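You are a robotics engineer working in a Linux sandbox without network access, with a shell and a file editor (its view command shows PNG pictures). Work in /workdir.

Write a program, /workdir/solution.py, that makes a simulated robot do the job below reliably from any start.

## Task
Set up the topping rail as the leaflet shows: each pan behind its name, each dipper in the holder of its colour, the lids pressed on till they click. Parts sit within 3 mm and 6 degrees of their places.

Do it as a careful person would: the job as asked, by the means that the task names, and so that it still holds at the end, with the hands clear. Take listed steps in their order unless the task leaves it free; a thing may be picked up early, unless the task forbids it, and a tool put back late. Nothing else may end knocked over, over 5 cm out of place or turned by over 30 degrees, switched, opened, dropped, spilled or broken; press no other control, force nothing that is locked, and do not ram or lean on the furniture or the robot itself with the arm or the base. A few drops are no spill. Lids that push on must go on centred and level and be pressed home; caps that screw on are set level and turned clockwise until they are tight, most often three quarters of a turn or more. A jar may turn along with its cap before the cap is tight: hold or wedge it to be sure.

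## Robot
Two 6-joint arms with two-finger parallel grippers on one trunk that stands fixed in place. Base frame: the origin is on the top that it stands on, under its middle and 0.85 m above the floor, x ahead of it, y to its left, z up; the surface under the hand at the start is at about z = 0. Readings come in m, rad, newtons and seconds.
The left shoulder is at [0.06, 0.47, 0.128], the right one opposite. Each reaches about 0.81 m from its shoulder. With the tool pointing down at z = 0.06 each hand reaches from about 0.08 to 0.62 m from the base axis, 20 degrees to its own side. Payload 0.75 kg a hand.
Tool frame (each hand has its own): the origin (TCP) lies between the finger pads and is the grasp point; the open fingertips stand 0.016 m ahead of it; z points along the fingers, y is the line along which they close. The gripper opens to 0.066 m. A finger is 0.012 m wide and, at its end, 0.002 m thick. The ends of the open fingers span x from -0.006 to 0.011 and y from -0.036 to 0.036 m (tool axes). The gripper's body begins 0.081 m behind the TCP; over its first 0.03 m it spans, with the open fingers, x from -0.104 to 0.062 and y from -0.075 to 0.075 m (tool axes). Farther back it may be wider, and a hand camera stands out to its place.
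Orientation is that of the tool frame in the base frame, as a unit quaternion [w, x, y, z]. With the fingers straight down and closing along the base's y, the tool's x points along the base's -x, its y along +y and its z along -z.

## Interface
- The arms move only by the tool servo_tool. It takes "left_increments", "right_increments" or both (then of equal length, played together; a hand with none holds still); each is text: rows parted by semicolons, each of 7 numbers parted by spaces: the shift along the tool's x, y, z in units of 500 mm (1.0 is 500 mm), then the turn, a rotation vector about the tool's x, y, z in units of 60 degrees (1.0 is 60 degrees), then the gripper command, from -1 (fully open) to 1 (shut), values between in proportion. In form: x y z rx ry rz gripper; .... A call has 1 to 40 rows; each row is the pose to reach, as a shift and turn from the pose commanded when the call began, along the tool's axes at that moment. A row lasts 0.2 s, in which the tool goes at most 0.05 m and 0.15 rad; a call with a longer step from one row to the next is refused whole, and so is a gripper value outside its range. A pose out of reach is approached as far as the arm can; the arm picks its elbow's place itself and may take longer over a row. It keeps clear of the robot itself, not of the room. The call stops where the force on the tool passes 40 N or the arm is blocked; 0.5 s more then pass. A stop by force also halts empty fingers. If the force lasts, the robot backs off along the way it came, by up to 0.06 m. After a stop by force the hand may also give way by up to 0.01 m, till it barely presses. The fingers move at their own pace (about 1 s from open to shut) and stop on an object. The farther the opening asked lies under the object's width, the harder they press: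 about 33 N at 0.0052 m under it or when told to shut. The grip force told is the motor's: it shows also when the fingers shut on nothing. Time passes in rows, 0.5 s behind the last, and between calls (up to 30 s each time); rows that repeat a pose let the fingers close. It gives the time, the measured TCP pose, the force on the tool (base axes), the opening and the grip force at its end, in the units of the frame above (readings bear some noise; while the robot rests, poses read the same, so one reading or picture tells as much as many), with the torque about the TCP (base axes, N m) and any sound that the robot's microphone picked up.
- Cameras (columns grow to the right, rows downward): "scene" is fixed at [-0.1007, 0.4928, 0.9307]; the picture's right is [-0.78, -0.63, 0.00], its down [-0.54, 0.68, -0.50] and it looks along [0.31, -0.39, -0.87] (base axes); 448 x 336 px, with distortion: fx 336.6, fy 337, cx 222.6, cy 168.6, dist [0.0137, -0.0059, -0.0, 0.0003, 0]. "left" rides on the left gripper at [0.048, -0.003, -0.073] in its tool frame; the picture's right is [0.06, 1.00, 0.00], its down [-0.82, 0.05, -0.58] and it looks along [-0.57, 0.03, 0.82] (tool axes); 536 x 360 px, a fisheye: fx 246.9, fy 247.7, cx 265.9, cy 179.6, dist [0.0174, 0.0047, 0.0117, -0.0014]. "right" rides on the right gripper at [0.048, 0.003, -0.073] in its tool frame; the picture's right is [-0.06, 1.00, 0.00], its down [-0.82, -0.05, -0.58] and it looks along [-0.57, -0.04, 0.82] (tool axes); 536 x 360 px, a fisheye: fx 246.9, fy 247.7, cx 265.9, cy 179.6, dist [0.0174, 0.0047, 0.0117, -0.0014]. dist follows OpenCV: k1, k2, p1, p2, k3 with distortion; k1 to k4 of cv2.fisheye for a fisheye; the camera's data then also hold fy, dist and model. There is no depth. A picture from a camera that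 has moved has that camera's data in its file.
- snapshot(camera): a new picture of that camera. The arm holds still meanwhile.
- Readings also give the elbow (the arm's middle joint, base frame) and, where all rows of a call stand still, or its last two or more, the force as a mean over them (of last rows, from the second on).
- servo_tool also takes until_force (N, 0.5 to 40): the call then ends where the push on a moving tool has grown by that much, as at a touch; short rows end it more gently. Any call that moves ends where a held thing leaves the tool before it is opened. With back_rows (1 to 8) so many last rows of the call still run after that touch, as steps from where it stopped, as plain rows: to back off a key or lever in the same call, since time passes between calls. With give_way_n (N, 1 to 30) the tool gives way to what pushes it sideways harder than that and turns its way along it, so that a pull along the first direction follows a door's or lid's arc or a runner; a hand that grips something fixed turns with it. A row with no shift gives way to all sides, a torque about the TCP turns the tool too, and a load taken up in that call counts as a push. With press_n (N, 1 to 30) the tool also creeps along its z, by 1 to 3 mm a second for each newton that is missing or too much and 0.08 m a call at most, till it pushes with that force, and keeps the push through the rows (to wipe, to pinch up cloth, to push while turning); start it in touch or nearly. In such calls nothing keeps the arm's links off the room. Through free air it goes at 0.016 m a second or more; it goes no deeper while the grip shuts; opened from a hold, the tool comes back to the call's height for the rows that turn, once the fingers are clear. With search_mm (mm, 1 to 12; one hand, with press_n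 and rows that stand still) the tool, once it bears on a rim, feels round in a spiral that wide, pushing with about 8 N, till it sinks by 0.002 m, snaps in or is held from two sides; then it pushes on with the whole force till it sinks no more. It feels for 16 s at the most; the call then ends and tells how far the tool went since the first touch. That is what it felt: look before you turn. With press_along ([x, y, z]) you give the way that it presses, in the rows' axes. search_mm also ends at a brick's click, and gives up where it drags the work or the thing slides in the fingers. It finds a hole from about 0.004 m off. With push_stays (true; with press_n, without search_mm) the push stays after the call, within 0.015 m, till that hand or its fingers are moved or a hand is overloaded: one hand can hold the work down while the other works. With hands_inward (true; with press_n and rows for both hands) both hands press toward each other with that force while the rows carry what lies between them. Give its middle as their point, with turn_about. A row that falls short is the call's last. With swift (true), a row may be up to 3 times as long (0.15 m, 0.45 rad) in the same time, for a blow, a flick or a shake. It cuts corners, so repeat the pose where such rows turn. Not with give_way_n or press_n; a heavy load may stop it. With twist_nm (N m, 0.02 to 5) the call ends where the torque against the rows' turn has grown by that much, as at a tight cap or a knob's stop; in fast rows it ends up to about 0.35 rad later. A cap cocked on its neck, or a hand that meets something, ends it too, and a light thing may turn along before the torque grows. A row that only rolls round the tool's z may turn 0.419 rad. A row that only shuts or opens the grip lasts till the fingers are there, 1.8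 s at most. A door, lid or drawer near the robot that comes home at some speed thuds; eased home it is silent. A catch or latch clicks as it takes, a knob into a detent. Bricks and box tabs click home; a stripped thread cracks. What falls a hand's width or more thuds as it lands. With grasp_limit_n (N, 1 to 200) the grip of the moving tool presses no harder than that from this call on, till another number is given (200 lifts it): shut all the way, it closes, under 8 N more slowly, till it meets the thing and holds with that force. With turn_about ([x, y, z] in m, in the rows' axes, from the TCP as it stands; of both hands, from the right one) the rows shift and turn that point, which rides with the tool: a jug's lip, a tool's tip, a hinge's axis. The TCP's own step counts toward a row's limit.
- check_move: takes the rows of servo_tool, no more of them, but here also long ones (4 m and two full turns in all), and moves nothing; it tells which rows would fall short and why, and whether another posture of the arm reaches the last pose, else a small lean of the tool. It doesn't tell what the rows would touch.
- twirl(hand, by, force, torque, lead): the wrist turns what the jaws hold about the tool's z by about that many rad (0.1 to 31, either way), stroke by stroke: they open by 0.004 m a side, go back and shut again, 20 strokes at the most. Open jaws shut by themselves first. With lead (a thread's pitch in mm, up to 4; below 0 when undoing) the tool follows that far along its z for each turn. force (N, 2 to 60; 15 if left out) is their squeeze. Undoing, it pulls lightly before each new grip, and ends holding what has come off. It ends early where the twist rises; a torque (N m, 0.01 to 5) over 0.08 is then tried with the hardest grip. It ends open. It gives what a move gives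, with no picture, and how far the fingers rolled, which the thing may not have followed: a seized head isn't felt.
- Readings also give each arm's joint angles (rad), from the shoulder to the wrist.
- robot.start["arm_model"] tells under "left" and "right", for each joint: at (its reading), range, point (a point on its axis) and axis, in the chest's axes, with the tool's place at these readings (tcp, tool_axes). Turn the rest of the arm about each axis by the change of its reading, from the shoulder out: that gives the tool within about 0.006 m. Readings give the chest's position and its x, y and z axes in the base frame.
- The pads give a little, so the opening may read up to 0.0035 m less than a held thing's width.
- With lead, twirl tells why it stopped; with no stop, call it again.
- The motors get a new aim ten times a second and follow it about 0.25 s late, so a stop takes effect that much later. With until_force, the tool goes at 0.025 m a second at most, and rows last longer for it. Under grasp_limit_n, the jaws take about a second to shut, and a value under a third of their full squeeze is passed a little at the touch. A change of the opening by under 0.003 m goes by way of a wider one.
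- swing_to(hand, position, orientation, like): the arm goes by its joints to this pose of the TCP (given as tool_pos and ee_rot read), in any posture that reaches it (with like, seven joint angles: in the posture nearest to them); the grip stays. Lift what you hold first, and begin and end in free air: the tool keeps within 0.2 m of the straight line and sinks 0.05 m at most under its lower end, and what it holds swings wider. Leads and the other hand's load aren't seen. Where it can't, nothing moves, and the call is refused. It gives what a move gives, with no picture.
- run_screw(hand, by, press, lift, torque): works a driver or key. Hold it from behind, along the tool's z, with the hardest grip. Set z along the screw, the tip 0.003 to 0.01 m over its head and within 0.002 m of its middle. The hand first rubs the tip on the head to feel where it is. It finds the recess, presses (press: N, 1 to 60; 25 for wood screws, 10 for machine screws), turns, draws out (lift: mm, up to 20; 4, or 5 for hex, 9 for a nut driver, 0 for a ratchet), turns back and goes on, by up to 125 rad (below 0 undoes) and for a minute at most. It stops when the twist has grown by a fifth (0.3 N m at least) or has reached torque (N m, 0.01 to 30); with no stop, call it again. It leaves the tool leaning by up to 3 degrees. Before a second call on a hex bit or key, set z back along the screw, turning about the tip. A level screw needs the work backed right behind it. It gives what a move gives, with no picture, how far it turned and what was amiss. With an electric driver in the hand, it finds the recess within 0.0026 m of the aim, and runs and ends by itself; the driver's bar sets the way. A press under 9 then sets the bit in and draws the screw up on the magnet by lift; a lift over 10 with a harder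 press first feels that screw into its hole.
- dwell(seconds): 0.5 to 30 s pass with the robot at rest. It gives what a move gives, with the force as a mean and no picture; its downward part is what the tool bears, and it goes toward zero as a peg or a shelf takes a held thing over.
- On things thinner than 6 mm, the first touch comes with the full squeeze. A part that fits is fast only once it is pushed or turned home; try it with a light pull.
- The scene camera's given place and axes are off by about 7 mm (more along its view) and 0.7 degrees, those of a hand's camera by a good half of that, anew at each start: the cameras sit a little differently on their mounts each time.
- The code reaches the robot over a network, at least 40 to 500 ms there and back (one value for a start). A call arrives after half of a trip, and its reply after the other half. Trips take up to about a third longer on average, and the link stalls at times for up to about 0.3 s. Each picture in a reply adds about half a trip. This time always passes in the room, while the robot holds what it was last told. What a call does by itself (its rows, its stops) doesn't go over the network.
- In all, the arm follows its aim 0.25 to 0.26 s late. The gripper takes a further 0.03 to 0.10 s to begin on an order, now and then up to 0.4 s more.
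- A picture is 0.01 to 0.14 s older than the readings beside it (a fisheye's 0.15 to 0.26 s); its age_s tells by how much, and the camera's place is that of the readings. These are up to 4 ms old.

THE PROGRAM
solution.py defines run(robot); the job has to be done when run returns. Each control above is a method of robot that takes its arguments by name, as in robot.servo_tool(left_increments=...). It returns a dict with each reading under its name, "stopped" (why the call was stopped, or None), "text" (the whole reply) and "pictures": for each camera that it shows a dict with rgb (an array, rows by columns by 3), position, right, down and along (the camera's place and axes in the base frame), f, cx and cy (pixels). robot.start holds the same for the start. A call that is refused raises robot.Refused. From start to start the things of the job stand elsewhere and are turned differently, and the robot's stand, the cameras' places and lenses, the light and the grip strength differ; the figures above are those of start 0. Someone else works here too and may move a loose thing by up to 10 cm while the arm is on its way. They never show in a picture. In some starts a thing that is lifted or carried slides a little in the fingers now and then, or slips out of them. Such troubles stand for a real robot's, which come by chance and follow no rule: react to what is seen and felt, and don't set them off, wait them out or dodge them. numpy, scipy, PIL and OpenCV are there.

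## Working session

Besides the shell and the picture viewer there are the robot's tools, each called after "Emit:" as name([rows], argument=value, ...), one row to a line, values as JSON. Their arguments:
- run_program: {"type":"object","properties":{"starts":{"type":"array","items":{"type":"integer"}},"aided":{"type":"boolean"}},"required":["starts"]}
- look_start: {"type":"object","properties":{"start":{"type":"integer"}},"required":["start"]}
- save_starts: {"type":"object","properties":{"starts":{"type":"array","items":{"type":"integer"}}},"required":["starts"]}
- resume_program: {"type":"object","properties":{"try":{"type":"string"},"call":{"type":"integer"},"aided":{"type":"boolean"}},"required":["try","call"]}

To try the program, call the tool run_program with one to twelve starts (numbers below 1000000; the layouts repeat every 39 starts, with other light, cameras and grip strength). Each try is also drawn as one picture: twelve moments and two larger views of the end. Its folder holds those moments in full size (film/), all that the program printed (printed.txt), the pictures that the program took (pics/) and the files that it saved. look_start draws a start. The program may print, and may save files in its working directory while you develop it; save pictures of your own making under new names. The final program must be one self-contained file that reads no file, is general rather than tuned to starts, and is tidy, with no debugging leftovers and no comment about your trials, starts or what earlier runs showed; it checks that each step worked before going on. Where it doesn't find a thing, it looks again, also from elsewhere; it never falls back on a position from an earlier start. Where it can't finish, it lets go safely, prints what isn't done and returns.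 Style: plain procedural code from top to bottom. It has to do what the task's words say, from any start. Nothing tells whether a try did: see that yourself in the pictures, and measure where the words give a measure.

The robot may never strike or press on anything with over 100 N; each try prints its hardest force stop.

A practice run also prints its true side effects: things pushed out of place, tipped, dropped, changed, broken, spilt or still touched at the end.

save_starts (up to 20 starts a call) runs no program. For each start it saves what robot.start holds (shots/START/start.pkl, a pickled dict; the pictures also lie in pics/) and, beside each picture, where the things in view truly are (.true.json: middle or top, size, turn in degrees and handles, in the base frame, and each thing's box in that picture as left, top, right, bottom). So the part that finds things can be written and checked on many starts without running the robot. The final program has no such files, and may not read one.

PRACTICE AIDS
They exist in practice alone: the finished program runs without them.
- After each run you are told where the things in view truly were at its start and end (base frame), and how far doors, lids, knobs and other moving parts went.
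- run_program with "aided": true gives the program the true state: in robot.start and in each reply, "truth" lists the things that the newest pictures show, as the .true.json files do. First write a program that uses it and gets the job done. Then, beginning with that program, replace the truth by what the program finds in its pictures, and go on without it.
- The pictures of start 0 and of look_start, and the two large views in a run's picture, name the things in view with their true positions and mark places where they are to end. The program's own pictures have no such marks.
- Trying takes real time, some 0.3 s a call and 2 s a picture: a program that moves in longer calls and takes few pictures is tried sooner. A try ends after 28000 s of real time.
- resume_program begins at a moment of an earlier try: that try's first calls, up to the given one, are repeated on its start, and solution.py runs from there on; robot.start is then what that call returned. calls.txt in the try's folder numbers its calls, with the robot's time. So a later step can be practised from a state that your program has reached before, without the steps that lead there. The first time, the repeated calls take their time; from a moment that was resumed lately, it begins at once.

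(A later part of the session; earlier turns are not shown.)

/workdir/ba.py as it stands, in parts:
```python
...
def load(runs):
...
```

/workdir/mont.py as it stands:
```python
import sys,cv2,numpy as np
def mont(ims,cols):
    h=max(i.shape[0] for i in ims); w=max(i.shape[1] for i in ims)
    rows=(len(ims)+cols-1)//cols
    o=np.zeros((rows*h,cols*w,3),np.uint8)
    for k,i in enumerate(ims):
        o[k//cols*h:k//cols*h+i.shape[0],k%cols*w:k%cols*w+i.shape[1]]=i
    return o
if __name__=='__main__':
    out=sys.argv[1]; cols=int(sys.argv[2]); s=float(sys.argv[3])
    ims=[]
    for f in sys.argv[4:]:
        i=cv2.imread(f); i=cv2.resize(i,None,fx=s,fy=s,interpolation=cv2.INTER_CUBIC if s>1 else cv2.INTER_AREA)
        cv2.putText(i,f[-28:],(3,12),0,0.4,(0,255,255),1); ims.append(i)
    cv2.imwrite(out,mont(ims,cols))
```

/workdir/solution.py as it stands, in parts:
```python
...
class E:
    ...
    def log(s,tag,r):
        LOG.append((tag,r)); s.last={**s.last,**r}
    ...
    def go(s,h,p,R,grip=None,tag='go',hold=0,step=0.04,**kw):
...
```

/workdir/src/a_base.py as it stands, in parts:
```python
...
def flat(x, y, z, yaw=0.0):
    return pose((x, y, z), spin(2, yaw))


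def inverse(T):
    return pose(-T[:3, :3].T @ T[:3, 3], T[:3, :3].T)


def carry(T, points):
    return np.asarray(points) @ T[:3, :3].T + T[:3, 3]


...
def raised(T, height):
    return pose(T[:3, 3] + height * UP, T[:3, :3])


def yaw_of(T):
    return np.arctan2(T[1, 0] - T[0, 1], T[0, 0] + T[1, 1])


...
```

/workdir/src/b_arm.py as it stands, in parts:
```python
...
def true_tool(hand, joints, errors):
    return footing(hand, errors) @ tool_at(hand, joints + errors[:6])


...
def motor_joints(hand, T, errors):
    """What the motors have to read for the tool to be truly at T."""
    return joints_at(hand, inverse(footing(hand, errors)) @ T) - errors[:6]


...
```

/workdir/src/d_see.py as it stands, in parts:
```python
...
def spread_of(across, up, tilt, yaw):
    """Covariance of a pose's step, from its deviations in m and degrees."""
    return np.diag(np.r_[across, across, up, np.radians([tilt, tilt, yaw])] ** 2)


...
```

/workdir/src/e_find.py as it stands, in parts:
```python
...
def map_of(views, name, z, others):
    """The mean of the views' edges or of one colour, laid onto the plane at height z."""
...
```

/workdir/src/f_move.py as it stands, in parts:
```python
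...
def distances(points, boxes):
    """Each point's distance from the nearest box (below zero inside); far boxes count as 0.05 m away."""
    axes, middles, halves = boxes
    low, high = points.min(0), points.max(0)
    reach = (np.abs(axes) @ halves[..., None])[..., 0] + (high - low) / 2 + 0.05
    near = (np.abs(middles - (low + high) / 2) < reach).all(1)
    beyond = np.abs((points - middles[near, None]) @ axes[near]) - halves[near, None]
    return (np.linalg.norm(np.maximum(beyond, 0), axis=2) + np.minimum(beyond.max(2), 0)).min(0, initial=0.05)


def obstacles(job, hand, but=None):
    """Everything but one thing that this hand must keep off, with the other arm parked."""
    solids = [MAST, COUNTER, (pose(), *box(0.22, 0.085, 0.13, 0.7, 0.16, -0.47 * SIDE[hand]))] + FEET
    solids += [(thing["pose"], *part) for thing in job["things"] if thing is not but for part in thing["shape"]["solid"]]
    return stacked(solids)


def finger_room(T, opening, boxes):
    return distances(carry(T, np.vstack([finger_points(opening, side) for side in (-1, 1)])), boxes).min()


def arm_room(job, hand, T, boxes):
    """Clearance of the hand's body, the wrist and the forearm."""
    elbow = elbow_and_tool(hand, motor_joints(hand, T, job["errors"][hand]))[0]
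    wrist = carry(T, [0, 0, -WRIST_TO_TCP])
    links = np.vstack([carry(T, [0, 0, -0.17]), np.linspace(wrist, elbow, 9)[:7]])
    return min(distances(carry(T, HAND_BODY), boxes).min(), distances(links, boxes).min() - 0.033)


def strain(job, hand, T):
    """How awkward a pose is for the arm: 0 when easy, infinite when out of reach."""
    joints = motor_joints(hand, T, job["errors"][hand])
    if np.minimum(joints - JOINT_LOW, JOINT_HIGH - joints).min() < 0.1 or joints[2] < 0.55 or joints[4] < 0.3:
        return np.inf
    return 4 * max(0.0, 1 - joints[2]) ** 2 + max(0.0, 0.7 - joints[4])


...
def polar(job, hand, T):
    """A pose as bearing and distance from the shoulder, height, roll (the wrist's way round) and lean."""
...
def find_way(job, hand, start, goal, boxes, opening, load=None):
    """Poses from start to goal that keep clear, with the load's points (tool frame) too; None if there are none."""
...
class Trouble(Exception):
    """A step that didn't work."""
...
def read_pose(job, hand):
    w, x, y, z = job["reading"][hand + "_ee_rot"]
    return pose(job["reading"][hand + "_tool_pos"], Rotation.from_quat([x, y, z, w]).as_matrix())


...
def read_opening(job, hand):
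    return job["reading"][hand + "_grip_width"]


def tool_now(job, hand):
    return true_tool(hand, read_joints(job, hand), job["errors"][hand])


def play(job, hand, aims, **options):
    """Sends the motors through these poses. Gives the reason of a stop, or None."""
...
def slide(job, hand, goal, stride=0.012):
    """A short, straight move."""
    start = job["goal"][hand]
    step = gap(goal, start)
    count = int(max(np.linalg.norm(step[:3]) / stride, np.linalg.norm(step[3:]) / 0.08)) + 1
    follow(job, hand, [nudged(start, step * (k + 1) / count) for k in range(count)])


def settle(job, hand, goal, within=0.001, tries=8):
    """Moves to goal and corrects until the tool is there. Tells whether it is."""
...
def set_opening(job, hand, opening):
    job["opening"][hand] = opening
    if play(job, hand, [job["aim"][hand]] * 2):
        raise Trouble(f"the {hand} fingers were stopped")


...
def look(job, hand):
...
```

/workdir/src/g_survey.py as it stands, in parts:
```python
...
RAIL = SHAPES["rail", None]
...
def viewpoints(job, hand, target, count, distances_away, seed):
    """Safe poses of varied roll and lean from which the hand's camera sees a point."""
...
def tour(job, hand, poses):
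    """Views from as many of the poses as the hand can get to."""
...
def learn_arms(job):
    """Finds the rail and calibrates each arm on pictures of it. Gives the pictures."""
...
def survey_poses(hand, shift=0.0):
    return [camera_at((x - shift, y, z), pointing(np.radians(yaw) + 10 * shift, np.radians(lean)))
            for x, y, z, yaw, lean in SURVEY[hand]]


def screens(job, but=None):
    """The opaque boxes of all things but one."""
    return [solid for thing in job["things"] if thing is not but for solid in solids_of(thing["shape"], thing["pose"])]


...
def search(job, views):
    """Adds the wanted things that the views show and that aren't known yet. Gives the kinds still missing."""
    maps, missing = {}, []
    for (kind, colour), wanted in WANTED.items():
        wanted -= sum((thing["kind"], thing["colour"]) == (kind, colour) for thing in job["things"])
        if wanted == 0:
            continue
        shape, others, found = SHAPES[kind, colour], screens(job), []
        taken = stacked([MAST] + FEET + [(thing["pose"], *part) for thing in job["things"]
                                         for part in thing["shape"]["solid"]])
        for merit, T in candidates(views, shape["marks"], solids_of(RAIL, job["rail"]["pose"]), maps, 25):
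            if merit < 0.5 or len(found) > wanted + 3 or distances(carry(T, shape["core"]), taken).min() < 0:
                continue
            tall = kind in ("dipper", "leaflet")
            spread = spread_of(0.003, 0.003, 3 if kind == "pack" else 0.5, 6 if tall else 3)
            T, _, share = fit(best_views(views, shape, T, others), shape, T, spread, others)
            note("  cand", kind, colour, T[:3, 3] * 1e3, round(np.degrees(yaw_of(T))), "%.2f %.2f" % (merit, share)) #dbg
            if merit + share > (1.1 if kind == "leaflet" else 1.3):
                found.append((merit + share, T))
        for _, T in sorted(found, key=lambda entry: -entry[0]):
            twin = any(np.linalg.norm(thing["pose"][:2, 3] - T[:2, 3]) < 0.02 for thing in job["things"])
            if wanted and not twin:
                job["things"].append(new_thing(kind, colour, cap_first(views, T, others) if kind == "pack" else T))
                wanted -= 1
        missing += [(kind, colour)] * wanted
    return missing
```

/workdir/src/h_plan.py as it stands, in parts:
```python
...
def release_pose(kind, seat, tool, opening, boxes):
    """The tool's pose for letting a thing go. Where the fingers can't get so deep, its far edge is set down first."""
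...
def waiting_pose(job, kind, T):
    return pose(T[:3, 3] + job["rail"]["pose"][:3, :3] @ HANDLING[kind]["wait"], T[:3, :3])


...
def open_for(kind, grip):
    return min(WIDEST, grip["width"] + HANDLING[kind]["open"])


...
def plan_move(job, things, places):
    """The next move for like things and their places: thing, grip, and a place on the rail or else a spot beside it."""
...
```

```bash
cd /workdir; cat > src/i_work.py <<'E'


# ---------------------------------------------------------------- taking and setting down

SEEN = {"pack": 0.55, "bar": 0.55, "pan": 0.55, "lid": 0.55, "dipper": 0.55}


def tool_in(job, view):
    return true_tool(view["hand"], view["joints"], job["errors"][view["hand"]])


def locate(job, thing, views, spread):
    """Fits a thing's pose to the views. Tells whether they show it there."""
    T, _, share = fit(views, thing["shape"], thing["pose"], spread, screens(job, thing))
    note("locate", thing["kind"], views[-1]["call"], "%.2f" % share, gap(T, thing["pose"]) * 1e3, T[:3, 3] * 1e3) #dbg
    seen(views[-1], thing, T) #dbg
    if share > SEEN[thing["kind"]]:
        thing["pose"] = T
    return share > SEEN[thing["kind"]]


def check_hold(job, view, looseness):
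    """Measures how the hand holds its thing."""
    hand, tool = view["hand"], tool_in(job, view)
    thing = job["held"][hand]
    thing["pose"] = tool @ thing["in_hand"]
    arm = thing["pose"][:3, 3] - carry(tool, [0, 0, FINGERTIP - 0.004])
    J = np.block([[tool[:3, :3], np.cross(tool[:3, :3].T, arm).T], [np.zeros((3, 3)), tool[:3, :3]]])
    spread = J @ np.diag(looseness * np.array([0.002, 0.0007, 0.002, 0.03, 0.05, 0.02])) ** 2 @ J.T
    if read_opening(job, hand) < thing["width"] - 0.006 or not locate(job, thing, [view], spread):
        raise Trouble(f"the {thing['kind']} isn't in the hand as it should be")
    thing["in_hand"] = inverse(tool) @ thing["pose"]


def rail_in(job, view):
    """The rail's pose as this view shows it."""
    T, _, share = fit([view], RAIL, job["rail"]["pose"], spread_of(0.001, 0.001, 0.2, 0.3), screens(job, job["rail"]))
    note("rail", view["call"], "%.2f" % share, gap(T, job["rail"]["pose"]) * 1e3) #dbg
    seen(view, job["rail"], T) #dbg
    if share < 0.45:
        raise Trouble("the rail isn't where it was")
    return T


def take(job, thing, grip):
    hand, tool = grip["hand"], grip["tool"]
    checkpoint(job, "take") #dbg
    go(job, hand, raised(thing["pose"] @ tool, LOOK_HEIGHT))
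    set_opening(job, hand, open_for(thing["kind"], grip))
    views = []
    for height, within in ((0.028, 0.002), (0.0, 0.001)):
        views.append(look(job, hand))
        if not locate(job, thing, views, spread_of(0.003, 0.002, 3 if thing["kind"] == "pack" else 0.7, 3)):
            raise Trouble(f"the {thing['kind']} isn't where it was")
        settle(job, hand, raised(thing["pose"] @ tool, height), within, 5)
    set_opening(job, hand, 0.0)
    thing["width"], thing["in_hand"] = grip["width"], inverse(tool_now(job, hand)) @ thing["pose"]
    thing["in_hand"][1, 3] = inverse(tool)[1, 3]
    note("shut", read_opening(job, hand), job["reading"][hand + "_finger_force"]) #dbg
    if abs(read_opening(job, hand) - grip["width"] + 0.001) > 0.004:
        raise Trouble(f"the fingers missed the {thing['kind']}")
    job["held"][hand] = thing
    slide(job, hand, raised(job["goal"][hand], LOOK_HEIGHT))
    check_hold(job, look(job, hand), 1.0)


def let_go(job, hand, height):
    thing = job["held"][hand]
    set_opening(job, hand, thing["width"] + HANDLING[thing["kind"]]["loose"])
    job["held"][hand] = None
    note("let go", job["reading"]["text"][-100:]) #dbg
    slide(job, hand, raised(job["goal"][hand], height))


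def set_down(job, hand, spot):
    """Sets the held thing on the counter."""
    thing = job["held"][hand]
    go(job, hand, raised(spot @ inverse(thing["in_hand"]), LOOK_HEIGHT))
    check_hold(job, look(job, hand), 0.7)
    settle(job, hand, spot @ inverse(thing["in_hand"]), 0.0015, 4)
    let_go(job, hand, LOOK_HEIGHT)
    thing["pose"] = spot


def set_in(job, hand, place):
    """Sets the held thing into a place on the rail."""
    thing = job["held"][hand]
    kind, handling = thing["kind"], HANDLING[thing["kind"]]
    checkpoint(job, "set_in", place) #dbg

    def target(rail):
        boxes = obstacles(dict(job, things=[dict(job["rail"], pose=rail)]), hand)
        return release_pose(kind, rail @ place, inverse(thing["in_hand"]), thing["width"] + handling["loose"], boxes)

    go(job, hand, waiting_pose(job, kind, target(job["rail"]["pose"])))
    for attempt in range(6):
        view = look(job, hand)
        check_hold(job, view, 0.5)
        rail = rail_in(job, view)
        T = target(rail)
        miss = gap(raised(T, handling["near"]), tool_in(job, view))
        note("line up", attempt, miss * 1e3) #dbg
        if attempt == 0:
            settle(job, hand, waiting_pose(job, kind, T), 0.0015, 4)
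        elif max(np.linalg.norm(miss[:2]), 0.4 * abs(miss[2]), 0.08 * np.linalg.norm(miss[3:])) < handling["within"]:
            break
        settle(job, hand, raised(T, handling["near"]), handling["within"], 5)
    checkpoint(job, "lined", (place, T)) #dbg
    slide(job, hand, T, 0.003)
    note("down", gap(T, tool_now(job, hand)) * 1e3, job["reading"][hand + "_force"], job["reading"].get("sound")) #dbg
    settle(job, hand, T, 0.001, 3)
    if kind == "lid":
        for depth in (0.005, 0.01, 0.015):
            play(job, hand, [raised(job["aim"][hand], -0.005)] * 3)
            note("press", gap(T, tool_now(job, hand)) * 1e3, job["reading"]["text"]) #dbg
        play(job, hand, [raised(job["aim"][hand], 0.015)] * 2)
    look(job, hand) #dbg
    let_go(job, hand, max(LOOK_HEIGHT, handling["wait"][2] - 0.02))
    view = look(job, hand)
    rail = rail_in(job, view)
    thing["pose"] = rail @ place
    locate(job, thing, [view], spread_of(0.002, 0.003, 2, 2))
    note("RESULT", kind, gap(inverse(rail) @ thing["pose"], place) * 1e3) #dbg
E
cat > src/j_run.py <<'E'


# ---------------------------------------------------------------- the job

PLACES = {"pack": [(None, flat(s * PACK_X, WELL_Y, FLOOR)) for s in (-1, 1)],
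          "bar": [(None, flat(s * POCKET_X, WELL_Y, POCKET_FLOOR)) for s in (-1, 1)],
          "pan": [(colour, flat(1.006 * x, WELL_Y, RIM - 0.051)) for colour, x in SLOT_X.items()],
          "lid": [(None, flat(1.006 * x, WELL_Y, RIM - 0.004)) for x in SLOT_X.values()],
          "dipper": [(colour, flat(x, HOLDER_Y, LEDGE)) for colour, x in SLOT_X.items()]}


def new_job(robot):
    job = {"robot": robot, "reading": dict(robot.start), "things": [], "rail": None, "held": dict.fromkeys(HANDS),
           "errors": {hand: np.zeros(17) for hand in HANDS}, "offset": {hand: np.zeros(6) for hand in HANDS},
           "opening": dict.fromkeys(HANDS, WIDEST),
           "places": [{"kind": kind, "colour": colour, "pose": T, "thing": None}
                      for kind in PLACES for colour, T in PLACES[kind]]}
    job["aim"], job["goal"] = ({hand: read_pose(job, hand) for hand in HANDS} for _ in range(2))
    return job


def take_stock(job, views):
    for hand in HANDS[::-1]:
        views += tour(job, hand, survey_poses(hand))
    missing = search(job, views)
    job["trays"] = map_of(views, "green", TRAY, screens(job))[0] > 0.3
    for thing in job["things"]: note("found", thing["kind"], thing["colour"], thing["pose"][:3, 3] * 1e3, round(np.degrees(yaw_of(thing["pose"])))) #dbg
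    if missing:
        raise Trouble(f"not found: {missing}")


def do_step(job, kind):
    for _ in range(8):
        places = [place for place in job["places"] if place["kind"] == kind and place["thing"] is None]
        things = [thing for thing in job["things"] if thing["kind"] == kind and thing["place"] is None]
        if not places:
            return
        thing, grip, place, T = plan_move(job, things, places)
        note("MOVE", kind, grip["hand"], "call", job["robot"].count, thing["pose"][:3, 3] * 1e3, "to", T[:3, 3] * 1e3, "tool", grip["tool"][:3, 3] * 1e3, grip["tool"][:3, 2]) #dbg
        try:
            take(job, thing, grip)
            if place is None:
                set_down(job, grip["hand"], T)
            else:
                set_in(job, grip["hand"], T)
                thing["place"], place["thing"] = place, thing
        except Trouble as trouble:
            note("TROUBLE", trouble) #dbg
            print("TROUBLE", trouble) #dbg
            if job["held"][grip["hand"]]:
                raise
            set_opening(job, grip["hand"], open_for(kind, grip))
            slide(job, grip["hand"], raised(job["goal"][grip["hand"]], 0.03))
            thing["place"], place["thing"] = place, thing


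def run(robot):
    job = new_job(robot)
    take_stock(job, learn_arms(job))
    for kind in PLACES:
        do_step(job, kind)
    for hand in HANDS:
        go(job, hand, PARKED[hand])
E
sed -i 's/if merit + share > (1.1 if kind == "leaflet" else 1.3):/if merit + share > (1.2 if kind == "leaflet" else 1.52):/' src/g_survey.py
cat > harness.py <<'E'


# ================= development harness
import pickle, time, traceback, os
np.set_printoptions(precision=1, suppress=True, linewidth=220)
NOTES, SEENLOG = [], []
def note(*a):
    NOTES.append(" ".join(str(x) for x in a))
def seen(view, thing, T):
    SEENLOG.append((view["call"], view["camera"], (thing["kind"], thing["colour"]), T))
def checkpoint(job, tag, extra=None):
    STATES[job["robot"].count] = (tag, pickle.dumps(({k: (v if k != "reading" else {a: b for a, b in v.items() if a != "pictures"}) for k, v in job.items() if k not in ("robot", "trays")}, extra)))
    if "trays" in job: STATES["trays"] = np.packbits(job["trays"]), job["trays"].shape
STATES = {}
class Tap:
    def __init__(s, robot, count=0):
        s.r, s.start, s.Refused, s.count, s.log = robot, robot.start, robot.Refused, count, []
        s.keep("start", {}, robot.start)
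    def keep(s, name, k, r):
        r = dict(r); r["pictures"] = {c: {a: b for a, b in p.items() if a != "rgb"} for c, p in r.get("pictures", {}).items()}
        s.log.append((s.count, name, k, r))
    def __getattr__(s, name):
        def f(**k):
            r = getattr(s.r, name)(**k); s.count += 1; s.keep(name, k, r)
            return {a: b for a, b in r.items() if a != "truth"}
        return f
real_run = run
def run(robot):
    tap = Tap(robot, RESUME[1] if RESUME else 0); t0 = time.process_time()
    try:
        if RESUME:
            S = pickle.load(open("/workdir/runs/%s/states.pkl" % RESUME[0], "rb"))
            job, extra = pickle.loads(S[RESUME[1]][1]); job["robot"] = tap
            job["trays"] = np.unpackbits(S["trays"][0])[:np.prod(S["trays"][1])].reshape(S["trays"][1]) > 0
            for h in HANDS:
                if np.allclose(job["goal"][h], PARKED[h]): job["goal"][h] = PARKED[h]
            for t in job["things"]: t["shape"] = SHAPES[t["kind"], t["colour"]]
            resumed(job, extra)
        else:
            real_run(tap)
    except Exception:
        note(traceback.format_exc()); print(traceback.format_exc()[-300:])
    finally:
        note("calls", tap.count, "cpu", time.process_time() - t0)
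        open("notes.txt", "w").write("\n".join(NOTES) + "\n")
        pickle.dump(tap.log, open("log.pkl", "wb")); pickle.dump(SEENLOG, open("seen.pkl", "wb")); pickle.dump(STATES, open("states.pkl", "wb"))
RESUME = None
E
cat > build.py <<'E'
import sys,glob
s=''.join(open(f).read() for f in sorted(glob.glob('/workdir/src/*.py')))
if sys.argv[1]=='final': s=''.join(l for l in s.splitlines(True) if not l.rstrip().endswith('#dbg'))
else:
    s+=open('/workdir/harness.py').read()
    for f in sys.argv[2:]: s+=open(f).read()
open('/workdir/solution.py','w').write(s);compile(s,'solution.py','exec');print(len(s.splitlines()),'lines')
E
python3 build.py dev; head -5 runs/007_start40/calls.txt | cut -c1-200; ls runs/007_start40/pics | head -8
```

```text
1386 lines
1 1.4 s servo_tool
2 3.0 s servo_tool
3 3.5 s snapshot
4 5.8 s servo_tool
5 6.3 s snapshot
000_left.json
000_left.png
000_right.json
000_right.png
000_scene.json
000_scene.png
003_left.json
003_left.png
```

Emit:
run_program(starts=[4,13], aided=true)

```text
start 4: the program ran to its end; ended at 0 s after 0 calls; force stops 0; side effects: none; picture: runs/010_start4/film.png
truly, at the start (base frame, m): topping rail middle [0.341, 0.039, 0.043], turned -89.0 degrees; tapioca pan middle [0.399, 0.304, 0.033], turned -87.0 degrees; dipper middle [0.29, -0.187, 0.064], turned -87.0 degrees; mango jelly pan middle [0.242, 0.442, 0.033], turned -91.0 degrees; dipper middle [0.352, -0.184, 0.064], turned -87.0 degrees; red bean pan middle [0.397, 0.434, 0.033], turned -88.0 degrees; dipper middle [0.228, -0.19, 0.064], turned -87.0 degrees; ice pack middle [0.284, 0.307, 0.017], turned -89.0 degrees; support bar middle [0.291, -0.278, 0.013], turned -110.0 degrees; ice pack middle [0.142, 0.111,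 0.011], turned 112.0 degrees; support bar middle [0.158, -0.101, 0.007], turned 2.0 degrees; pan lid middle [0.438, -0.233, 0.02], turned -87.0 degrees; pan lid middle [0.444, -0.355, 0.02], turned -87.0 degrees; pan lid middle [0.287, -0.371, 0.02], turned -87.0 degrees; right topping tray middle [0.353, -0.287, 0.005], turned -87.0 degrees; left topping tray middle [0.318, 0.373, 0.005], turned -89.0 degrees
truly, at the end (base frame, m): topping rail middle [0.341, 0.039, 0.043], turned -89.0 degrees; tapioca pan middle [0.399, 0.304, 0.033], turned -87.0 degrees; dipper middle [0.29, -0.187, 0.064], turned -87.0 degrees; mango jelly pan middle [0.242, 0.442, 0.033], turned -91.0 degrees; dipper middle [0.352, -0.184, 0.064], turned -87.0 degrees; red bean pan middle [0.397, 0.434, 0.033], turned -88.0 degrees; dipper middle [0.228, -0.19, 0.064], turned -87.0 degrees; ice pack middle [0.284, 0.307, 0.017], turned -89.0 degrees; support bar middle [0.291, -0.278, 0.013], turned -110.0 degrees; ice pack middle [0.142, 0.111, 0.011], turned 112.0 degrees; support bar middle [0.158, -0.101, 0.007], turned 2.0 degrees; pan lid middle [0.438, -0.233, 0.02], turned -87.0 degrees; pan lid middle [0.444, -0.355, 0.02], turned -87.0 degrees; pan lid middle [0.287, -0.371, 0.02], turned -87.0 degrees; right topping tray middle [0.353, -0.287, 0.005], turned -87.0 degrees; left topping tray middle [0.318, 0.373, 0.005], turned -89.0 degrees
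tap)
    ~~~~~~~~^^^^^
  File "solution.py", line 1335, in run
    take_stock(job, learn_arms(job))
                    ~~~~~~~~~~^^^^^
  File "solution.py", line 922, in learn_arms
    raise Trouble(f"the {hand} camera didn't find the rail")
<run_path>.Trouble: the left camera didn't find the rail

start 13: the program ran to its end; ended at 0 s after 0 calls; force stops 0; side effects: none; picture: runs/010_start13/film.png
truly, at the start (base frame, m): topping rail middle [0.334, -0.054, 0.043], turned -91.0 degrees; tapioca pan middle [0.418, 0.199, 0.033], turned -96.0 degrees; dipper middle [0.299, -0.282, 0.064], turned -89.0 degrees; mango jelly pan middle [0.282, 0.358, 0.033], turned -100.0 degrees; dipper middle [0.361, -0.281, 0.064], turned -89.0 degrees; red bean pan middle [0.435, 0.327, 0.033], turned -97.0 degrees; dipper middle [0.237, -0.283, 0.064], turned -89.0 degrees; ice pack middle [0.125, 0.038, 0.011], turned -119.0 degrees; support bar middle [0.288, -0.34, 0.013], turned -89.0 degrees; ice pack middle [0.154, 0.259, 0.015], turned -105.0 degrees; support bar middle [0.13, -0.291, 0.007], turned 3.0 degrees; pan lid middle [0.446, -0.333, 0.02], turned -89.0 degrees; pan lid middle [0.448, -0.455, 0.02], turned -89.0 degrees; pan lid middle [0.301, -0.476, 0.02], turned 77.0 degrees; right topping tray middle [0.359, -0.384, 0.005], turned -89.0 degrees; left topping tray middle [0.348, 0.278, 0.005], turned -98.0 degrees
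truly, at the end (base frame, m): topping rail middle [0.334, -0.054, 0.043], turned -91.0 degrees; tapioca pan middle [0.418, 0.199, 0.033], turned -96.0 degrees; dipper middle [0.299, -0.282, 0.064], turned -89.0 degrees; mango jelly pan middle [0.282, 0.358, 0.033], turned -100.0 degrees; dipper middle [0.361, -0.281, 0.064], turned -89.0 degrees; red bean pan middle [0.435, 0.327, 0.033], turned -97.0 degrees; dipper middle [0.237, -0.283, 0.064], turned -89.0 degrees; ice pack middle [0.125, 0.038, 0.011], turned -119.0 degrees; support bar middle [0.288, -0.34, 0.013], turned -89.0 degrees; ice pack middle [0.154, 0.259, 0.015], turned -105.0 degrees; support bar middle [0.13, -0.291, 0.007], turned 3.0 degrees; pan lid middle [0.446, -0.333, 0.02], turned -89.0 degrees; pan lid middle [0.448, -0.455, 0.02], turned -89.0 degrees; pan lid middle [0.301, -0.476, 0.02], turned 77.0 degrees; right topping tray middle [0.359, -0.384, 0.005], turned -89.0 degrees; left topping tray middle [0.348, 0.278, 0.005], turned -98.0 degrees
tap)
    ~~~~~~~~^^^^^
  File "solution.py", line 1335, in run
    take_stock(job, learn_arms(job))
                    ~~~~~~~~~~^^^^^
  File "solution.py", line 922, in learn_arms
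    raise Trouble(f"the {hand} camera didn't find the rail")
<run_path>.Trouble: the left camera didn't find the rail
```

```bash
cd /workdir; head -3 runs/010_start4/notes.txt; cat > t.py <<'E'
from lib import *
class R: start=pickle.load(open('shots/4/start.pkl','rb'));count=0
job=new_job(R)
for h in HANDS:
    b=obstacles(job,h)
    for T in (job['goal'][h],PARKED[h]): print(h,strain(job,h,T),arm_room(job,h,T,b),finger_room(T,.066,b),motor_joints(h,T,np.zeros(17)),polar(job,h,T))
E
python3 t.py
```

```text
Traceback (most recent call last):
  File "solution.py", line 1379, in run
    real_run(tap)
left 0.0 0.017 0.05 [ 0.89  0.2   1.29 -0.    1.67  0.89] [-0.89  0.41  0.23  0.89  0.01  0.01]
left 0.0 0.017 0.05 [-0.   -0.48  1.89 -0.    1.73 -0.  ] [0.   0.21 0.27 0.   0.   0.  ]
right 0.0 0.017 0.05 [0.89 0.2  1.29 0.   1.67 0.89] [ 0.89  0.41  0.23 -0.89 -0.01  0.01]
right 0.0 0.017 0.05 [ 0.   -0.48  1.89  0.    1.73  0.  ] [0.   0.21 0.27 0.   0.   0.  ]
```

```bash
cd /workdir; sed -i 's/far boxes count as 0.05 m away/far boxes count as 0.07 m away/; s/(high - low) \/ 2 + 0.05/(high - low) \/ 2 + 0.07/; s/initial=0.05)/initial=0.07)/' src/f_move.py; python3 build.py dev; cat > t.py <<'E'
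from lib import *
class R: start=pickle.load(open('shots/4/start.pkl','rb'));count=0
job=new_job(R)
for h in HANDS:
    for a in range(2):
        V=viewpoints(job,h,np.array([.32,-.04,.04]),5,(.22,.33),a);b=obstacles(job,h);at=job['goal'][h]
        for T in V:
            w=find_way(job,h,at,T,b,.066);at=T
            print(h,T[:3,3],motor_joints(h,T,np.zeros(17)),w and len(w))
E
python3 t.py
```

```text
1386 lines
left [0.31 0.05 0.25] [ 0.98  0.19  1.3   0.16  1.26 -2.7 ] 30
left [ 0.29 -0.    0.23] [ 1.22  0.51  0.87 -0.28  1.61 -1.15] 11
left [0.26 0.04 0.2 ] [ 1.15  0.24  1.37 -0.07  1.3   0.11] 11
left [0.26 0.01 0.21] [1.13 0.26 1.34 0.11 1.21 1.26] 11
left [ 0.25 -0.02  0.25] [ 1.26  0.27  1.21 -0.18  1.19  2.83] 12
left [ 0.28 -0.01  0.2 ] [ 1.22  0.34  1.26 -0.22  1.21 -2.37] 30
left [0.33 0.02 0.18] [ 1.    0.41  1.16  0.07  1.32 -1.3 ] 12
left [0.32 0.05 0.2 ] [ 0.89  0.37  1.18  0.29  1.47 -0.24] 11
left [0.3  0.01 0.24] [1.   0.44 0.96 0.22 1.54 1.15] 11
left [0.28 0.01 0.26] [1.11 0.31 1.07 0.01 1.4  2.57] 11
right [ 0.25 -0.09  0.25] [ 1.17 -0.05  1.6  -0.17  1.2   2.74] 13
right [ 0.27 -0.02  0.22] [ 1.21  0.52  0.86 -0.2   1.76  1.44] 12
right [ 0.21 -0.09  0.21] [ 1.4   0.04  1.65 -0.44  1.32  0.51] 11
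right [ 0.31 -0.09  0.21] [ 1.08  0.16  1.47 -0.21  1.3  -1.17] 12
right [ 0.3  -0.06  0.22] [ 1.08  0.25  1.29 -0.1   1.37 -2.46] 11
right [ 0.3  -0.01  0.21] [ 1.12  0.49  0.96 -0.06  1.58  2.58] 12
right [ 0.3  -0.08  0.28] [0.97 0.32 0.96 0.12 1.74 1.21] 11
right [ 0.27 -0.09  0.26] [ 1.09  0.13  1.31 -0.07  1.52  0.06] 11
right [ 0.29 -0.07  0.27] [ 1.12  0.3   1.06 -0.15  1.66 -1.2 ] 11
right [ 0.28 -0.08  0.26] [ 1.18  0.01  1.53 -0.3   1.18 -2.31] 11
```

Emit:
run_program(starts=[4], aided=true)

```text
start 4: the program ran to its end; ended at 1047 s after 763 calls; force stops 1, the hardest at 40 N; side effects: none; picture: runs/011_start4/film.png
truly, at the start (base frame, m): topping rail middle [0.341, 0.039, 0.043], turned -89.0 degrees; tapioca pan middle [0.399, 0.304, 0.033], turned -87.0 degrees; dipper middle [0.29, -0.187, 0.064], turned -87.0 degrees; mango jelly pan middle [0.242, 0.442, 0.033], turned -91.0 degrees; dipper middle [0.352, -0.184, 0.064], turned -87.0 degrees; red bean pan middle [0.397, 0.434, 0.033], turned -88.0 degrees; dipper middle [0.228, -0.19, 0.064], turned -87.0 degrees; ice pack middle [0.284, 0.307, 0.017], turned -89.0 degrees; support bar middle [0.291, -0.278, 0.013], turned -110.0 degrees; ice pack middle [0.142, 0.111, 0.011], turned 112.0 degrees; support bar middle [0.158, -0.101, 0.007], turned 2.0 degrees; pan lid middle [0.438, -0.233, 0.02], turned -87.0 degrees; pan lid middle [0.444, -0.355, 0.02], turned -87.0 degrees; pan lid middle [0.287, -0.371, 0.02], turned -87.0 degrees; right topping tray middle [0.353, -0.287, 0.005], turned -87.0 degrees; left topping tray middle [0.318, 0.373, 0.005], turned -89.0 degrees
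truly, at the end (base frame, m): topping rail middle [0.341, 0.039, 0.043], turned -89.0 degrees; tapioca pan middle [0.368, 0.129, 0.062], turned 92.0 degrees; dipper middle [0.282, 0.128, 0.08], turned -88.0 degrees; mango jelly pan middle [0.368, 0.037, 0.062], turned 92.0 degrees; dipper middle [0.282, 0.037, 0.08], turned -89.0 degrees; red bean pan middle [0.373, -0.051, 0.062], turned -88.0 degrees; dipper middle [0.286, -0.053, 0.08], turned -88.0 degrees; ice pack middle [0.369, 0.101, 0.017], turned -88.0 degrees; support bar middle [0.291, -0.278, 0.013], turned -110.0 degrees; support bar middle [0.368, 0.085, 0.078], turned 91.0 degrees; pan lid middle [0.373, -0.051, 0.096], turned -88.0 degrees; pan lid middle [0.368, 0.129, 0.096], turned 92.0 degrees; pan lid middle [0.368, 0.037, 0.096], turned -88.0 degrees; left topping tray middle [0.318, 0.373, 0.005], turned -89.0 degrees; right topping tray middle [0.353, -0.287, 0.005], turned -87.0 degrees; water pitcher lid middle [0.616, 0.588, 0.288], turned -111.0 degrees
truly, parts that move: middle bench drawer slides from 0 (shut) to 340 (open) mm: 0 at the start, 0 to 0 on the way, 0 at the end; coffee scale power key slides from 0 (shut) to 2 (open) mm: -0 at the start, -0 to -0 on the way, -0 at the end; coffee scale tare key slides from 0 (shut) to 2 (open) mm: -0 at the start, -0 to -0 on the way, -0 at the end; pocket scale tare key slides from 0 (shut) to 2 (open) mm: -0 at the start, -0 to -0 on the way, -0 at the end
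TROUBLE the right arm was stopped: stopped in row 1 (right hand): the force on the tool passed its limit at 40 N (the readings are from after the stop); the commanded pose is now the measured one
```

View /workdir/runs/011_start4/film.png

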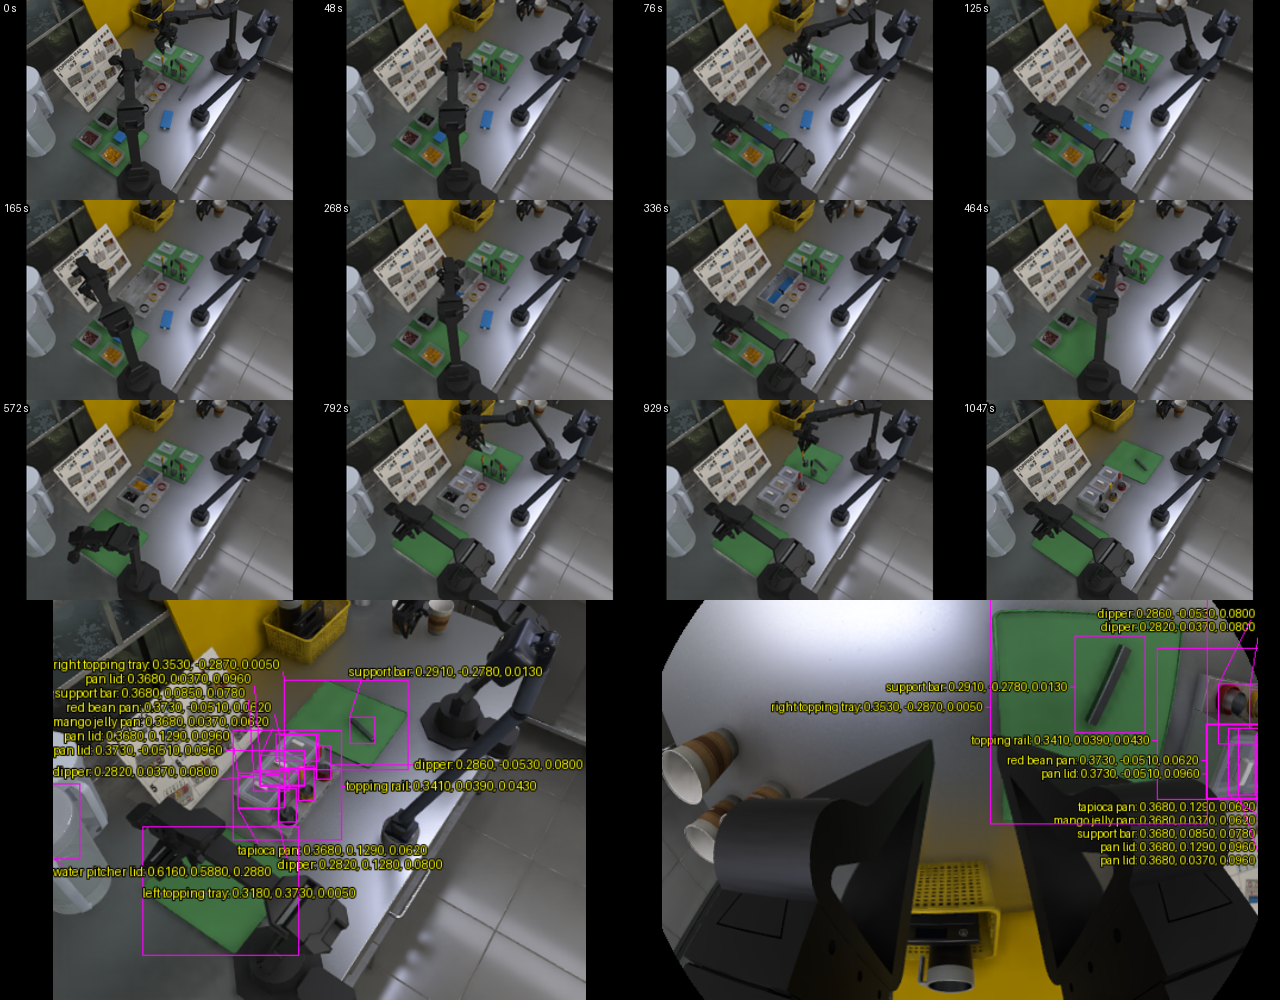

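```bash
cd /workdir; grep -v "cand\|settle" runs/011_start4/notes.txt | cut -c1-190 | head -150
```

```text
cal left 4 0.8193458531381711
cal left 6 0.865180940258265
cal left 8 0.8104031300073467
cal left 10 0.8213895633955597
cal left 12 0.7961482055537084
cal left 16 0.8384443292463181
cal left 18 0.8425805091754918
cal left 20 0.8478989669300634
cal left 22 0.8343375419619464
cal left 24 0.8703384355889674
cal right 28 0.8231621737306952
cal right 30 0.819463877299339
cal right 32 0.8030671801278778
cal right 34 0.8580107767592665
cal right 36 0.8541307592702405
cal right 40 0.843228169236882
cal right 42 0.8262024455813544
cal right 44 0.8169081598619282
cal right 46 0.8336371554995472
cal right 48 0.8539268317084527
misfits [3.4 1.5 0.5 2.5 0.7 1.1 0.4 0.2 0.3 0.8 2.2 1.1 0.8 1.  1.  0.4 0.3 1.2 0.6 0.6] rail [0.3 0. ] -88.44456564218973 [-6.2 -4.7 -1.5 17.6 15.3 39.2 -4.  -0.4  2.4 -1.8 -2.9 -0.2  0.7 
cap [np.float32(23.81046), np.float32(732.35986)]
cap [np.float32(201.92633), np.float32(99.62017)]
found rail None [338.3  39.2   0. ] -88
found leaflet None [537.  102.9   3.6] -87
found pan black [395.  303.7   5.7] 93
found pan yellow [238.2 441.6   5.5] 89
found pan red [393.  434.2   6.1] 92
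found pack None [279.3 308.8   7.2] -89
found pack None [139.6 109.2  -0.3] 112
found lid None [ 283.8 -370.7    6.5] -87
found lid None [ 434.9 -232.7    6.5] 93
found lid None [ 441.2 -355.     7.5] 93
found dipper black [ 285.2 -187.     5.6] -87
found dipper yellow [ 346.7 -183.7    5.7] -87
found dipper red [ 223.  -190.1    5.6] -89
found bar None [ 155.1 -102.     0.7] -178
found bar None [ 287.6 -278.7    6. ] -110
plan pack [0.9 1.6 1.  1. ]
MOVE pack left call 83 [279.3 308.8   7.2] to [-62.6  27.3   6. ] tool [-37.    0.   27.7] [ 0.3  0.  -1. ]
locate pack 86 0.87 [ 1.2  0.5 -0.  -3.3  1.7 -7.6] [280.4 309.2   7.1]
locate pack 88 0.89 [ 0.1 -0.3 -0.4 -2.4 -4.2  0.3] [280.5 309.    6.8]
shut 0.0533 33.0
locate pack 96 0.87 [ 0.6 -0.6 -0.4 -7.4 -4.6  9.4] [276.5 309.3  58.1]
locate pack 98 0.88 [-0.5  0.1  0.2  0.6  5.6 -1.1] [364.  102.  119.3]
rail 98 0.81 [ 0.2 -0.3  0.   1.9  3.2  0.4]
line up 0 [  0.1  -0.9 -77.2  -6.9  -3.8  -3. ]
locate pack 108 0.87 [ 0.1  0.2 -0.1 11.   0.2  0.4] [365.4 100.1  41.8]
rail 108 0.83 [ 0.3 -0.6  0.2  1.6 -0.1 -0.5]
line up 1 [-1.   0.8  0.5 -8.5  1.2 -2.6]
locate pack 114 0.87 [-0.   0.   0.   1.3  0.6  0.1] [364.2  99.   40.5]
rail 114 0.84 [ 0.4 -0.4 -0.1  2.3  0.7 -0.2]
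line up 2 [ 0.2  1.8  1.8 -1.1  3.3  1.9]
locate pack 120 0.87 [-0.  -0.  -0.   0.7 -0.   0.2] [363.7 101.7  40.2]
rail 120 0.82 [ 0.4 -0.6  0.6  0.7  0.8 -0.8]
line up 3 [ 0.5 -0.8  2.4 -9.4 -2.2  3. ]
locate pack 126 0.87 [-0.   0.   0.   0.5  0.3  0.1] [365.1  98.7  45.6]
rail 126 0.82 [ 0.5 -0.7  0.4  2.5  0.2 -1. ]
line up 4 [-0.4  0.9 -1.9 19.8  6.5  0.3]
locate pack 130 0.87 [-0.  -0.  -0.  -0.1  0.5 -0.4] [364.6 100.2  44.7]
rail 130 0.81 [ 0.6 -0.6  0.7  1.4  0.5 -0.7]
line up 5 [-0.1  0.3 -1.3 -1.4 -2.1  1.4]
down [-0.4  0.4 -0.6 -1.4 -1.2 -5.1] [2.8, -2.2, 4.9] None
let go 
chest position: [0.0, -0.0, 0.1281]
chest axes: [[1.0, 0.0, 0.0], [0.0, 1.0, 0.0], [0.0, 0.0, 1.0]]
rail 136 0.83 [-0.  -1.2  1.2  0.5  3.9 -0.6]
locate pack 136 0.90 [ 1.2  0.7 -0.3  0.4  5.1 -0.1] [365.1 102.    6.8]
RESULT pack [-0.7  1.2 -0.3 -5.1  0.6 -0.1]
plan pack [1.]
MOVE pack right call 136 [139.6 109.2  -0.3] to [62.6 27.3  6. ] tool [-34.8   0.   27. ] [ 0.1  0.  -1. ]
locate pack 141 0.89 [ 0.3  0.5 -0.5  8.4 19.9 -2.5] [140.  109.7  -0.8]
locate pack 143 0.92 [-0.1 -0.1  0.1 -5.8 11.7  1.4] [139.9 109.6  -0.7]
shut 0.0533 32.6
locate pack 149 0.88 [-0.5  1.   0.6 -2.7  5.  -5.3] [142.8 107.   46.2]
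locate pack 152 0.85 [-0.3 -0.   0.3 -1.4  1.1  2.9] [366.9 -26.2 125.4]
rail 152 0.85 [-0.1 -0.   0.2  0.   0.2 -0.1]
line up 0 [  0.4  -0.  -76.9  10.8  -3.8  -9.9]
locate pack 161 0.85 [ 0.1  0.3  0.3 10.8 -2.1 -0.2] [367.5 -25.4  47.4]
rail 161 0.84 [ 0.1  0.4  0.6 -1.2  0.7 -3. ]
line up 1 [  0.1   0.4   1.2 -10.9   3.  -11.6]
locate pack 167 0.84 [ 0.   0.1  0.2  4.3 -1.2 -0.4] [367.2 -25.4  47.7]
rail 167 0.84 [ 0.3  0.3  0.8 -0.8 -0.3 -1. ]
line up 2 [ 0.2 -0.1  1.4  0.1 -1.9  8.3]
down [-0.9 -1.9 -1.5 -3.8  2.2 -0.8] [-3.6, -5.5, 3.1] None
let go 
chest position: [0.0, -0.0, 0.1281]
chest axes: [[1.0, 0.0, 0.0], [0.0, 1.0, 0.0], [0.0, 0.0, 1.0]]
rail 175 0.88 [ 0.  -0.1  0.5 -0.8  0.4 -0.5]
locate pack 175 0.84 [ -1.   -0.1   0.9 -15.5   3.2 -15.1] [366.3 -22.8   7.4]
RESULT pack [  0.1  -1.    0.9  -3.6 -15.4 -15.1]
plan bar [0.1 0.1 inf 0.1]
MOVE bar left call 175 [ 155.1 -102.     0.7] to [-45.   27.3  71. ] tool [ -0.  -12.9  21.4] [ 0.   0.2 -1. ]
locate bar 181 0.91 [ 0.3  0.1 -0.6  3.8 -0.1 -3.6] [ 155.4 -101.9    0.1]
locate bar 183 0.93 [ 0.  -0.1 -0.4  2.2 -0.4  1.6] [ 155.4 -102.    -0.3]
shut 0.013 32.8
locate bar 191 0.85 [  0.3  -1.1  -0.5 -19.5  -0.6   6.5] [155.  -98.7  52.5]
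locate bar 194 0.80 [-0.1 -0.1 -0.4 -0.5 -0.  -0.1] [364.4  84.4 102.7]
rail 194 0.81 [ 0.3 -0.2  0.   2.   0.7  0.2]
line up 0 [  0.2   0.4 -14.7  -4.6  -4.4  -5.2]
locate bar 202 0.75 [ 1.   0.1 -0.1 -0.3  8.2  3.1] [365.5  84.7  86.8]
rail 202 0.81 [ 0.4 -0.2  0.4  1.8  0.5  0. ]
line up 1 [-1.  -0.1  1.6 -1.8 -8.3  0. ]
locate bar 207 0.75 [ 0.4  0.  -0.3 -0.4 -4.8 -0.1] [365.3  84.9  88. ]
rail 207 0.84 [ 0.4 -0.2  0.3  1.6  0.6  0.4]
line up 2 [-0.4 -0.3  0.4  0.5  6.2 -0.6]
locate bar 213 0.77 [ 0.4 -0.1 -0.5  0.1 -8.7 -0.3] [365.3  85.   87.2]
rail 213 0.84 [ 0.4 -0.2  0.2  2.1  0.4  0.6]
line up 3 [-0.3 -0.3  1.2 -2.2  9.9 -2.2]
locate bar 219 0.78 [ 0.4  0.  -0.6  0.2 -9.5  1.1] [364.1  86.1  85.1]
rail 219 0.82 [ 0.3 -0.1  0.2  1.5  1.2  0.8]
line up 4 [ 0.9 -1.1  3.3 -9.9 11.3  3. ]
locate bar 225 0.78 [ 0.1 -0.  -0.2  0.4 -1.8  1.2] [364.4  85.   87. ]
rail 225 0.82 [ 0.3 -0.5  0.3  1.8  0.9  0.2]
line up 5 [ 0.5 -0.5  1.4 -2.4  3.6 -2.3]
down [-0.6 -0.4 -4.4  7.1  4.5 -5.2] [0.6, -1.5, 10.5] None
let go 
chest position: [0.0, -0.0, 0.1281]
chest axes: [[1.0, 0.0, 0.0], [0.0, 1.0, 0.0], [0.0, 0.0, 1.0]]
rail 238 0.82 [ 0.3 -0.1  0.6  1.4  0.5  0.3]
locate bar 238 0.77 [-0.1 -0.4  2.9  1.8 44.3 -8.5] [364.6  84.3  74.6]
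RESULT bar [  0.4  -0.1   2.9 -44.2   3.   -8.6]
plan bar [0.1]
MOVE bar right call 238 [ 287.6 -278.7    6. ] to [45.  27.3 71. ] tool [-0.  12.9 21.4] [ 0.  -0.2 -1. ]
locate bar 243 0.74 [ 0.1  0.4 -1.6  1.4  3.8 -9.6] [ 287.7 -278.3    4.4]
locate bar 246 0.84 [-0.8  0.8 -7.7 -0.7 -1.7  5.6] [ 286.9 -277.5   -3.3]
STOP right stopped in row 1 (right hand): the force on the tool passed its limit at 40 N (the readings are from after the stop); the commanded pose is now the measured one time: 426.1
left_tool_pos: [0.2697, 0.4718, 0.2673]
left_ee_rot: [0.007, 0.023, 1.0, 0.002]
left_force: [0.6, -1.0, 1.3]
left_moment: [0.09, 0.14, 0.02]
left_grip_width: 0.0238
left_finger_force: 0.1
left_joint angles: [-0.005, -0.492, 0.0, 1.908, -0.005, 1.712, -0.052]
left_elbow: [-0.029, 0.4698, 0.421]
right_tool_pos: [0.301, -0.279, 0.0235]
right_ee_rot: [-0.032, 0.986, -0.133, -0.097]
right_force: [0.0, -0.1, -0.6]
right_moment: [0.18, -0.23, -0.14]
right_grip_width: 0.0317
right_finger_force: 0.0
right_joint angles: [0.559, 0.141, 0.0, 2.149, 0.208, 0.972, -2.443]
right_elbow: [0.146, -0.4161, 0.417]
right joints allow a turn about the tool's z of: [5.411, -0.524]
chest position: [0.0, -0.0, 0.1281]
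chest axes: [[1.0, 0.0, 0.0], [0.0, 1.0, 0.0], [0.0, 0.0, 1.0]]
stops so far: 1, the hardest at 40 N
stopped in row 1 (right hand): the force on the tool passed its limit at 40 N (the readings are from after the stop); the commanded pose is now the measured one
TROUBLE the right arm was stopped: stopped in row 1 (right hand): the force on the tool passed its limit at 40 N (the readings are from after the stop); the commanded pose is now the measure
plan pan [0.4 0.3 0.4 0.4 0.3 0.4 0.4 0.4 0.6]
```

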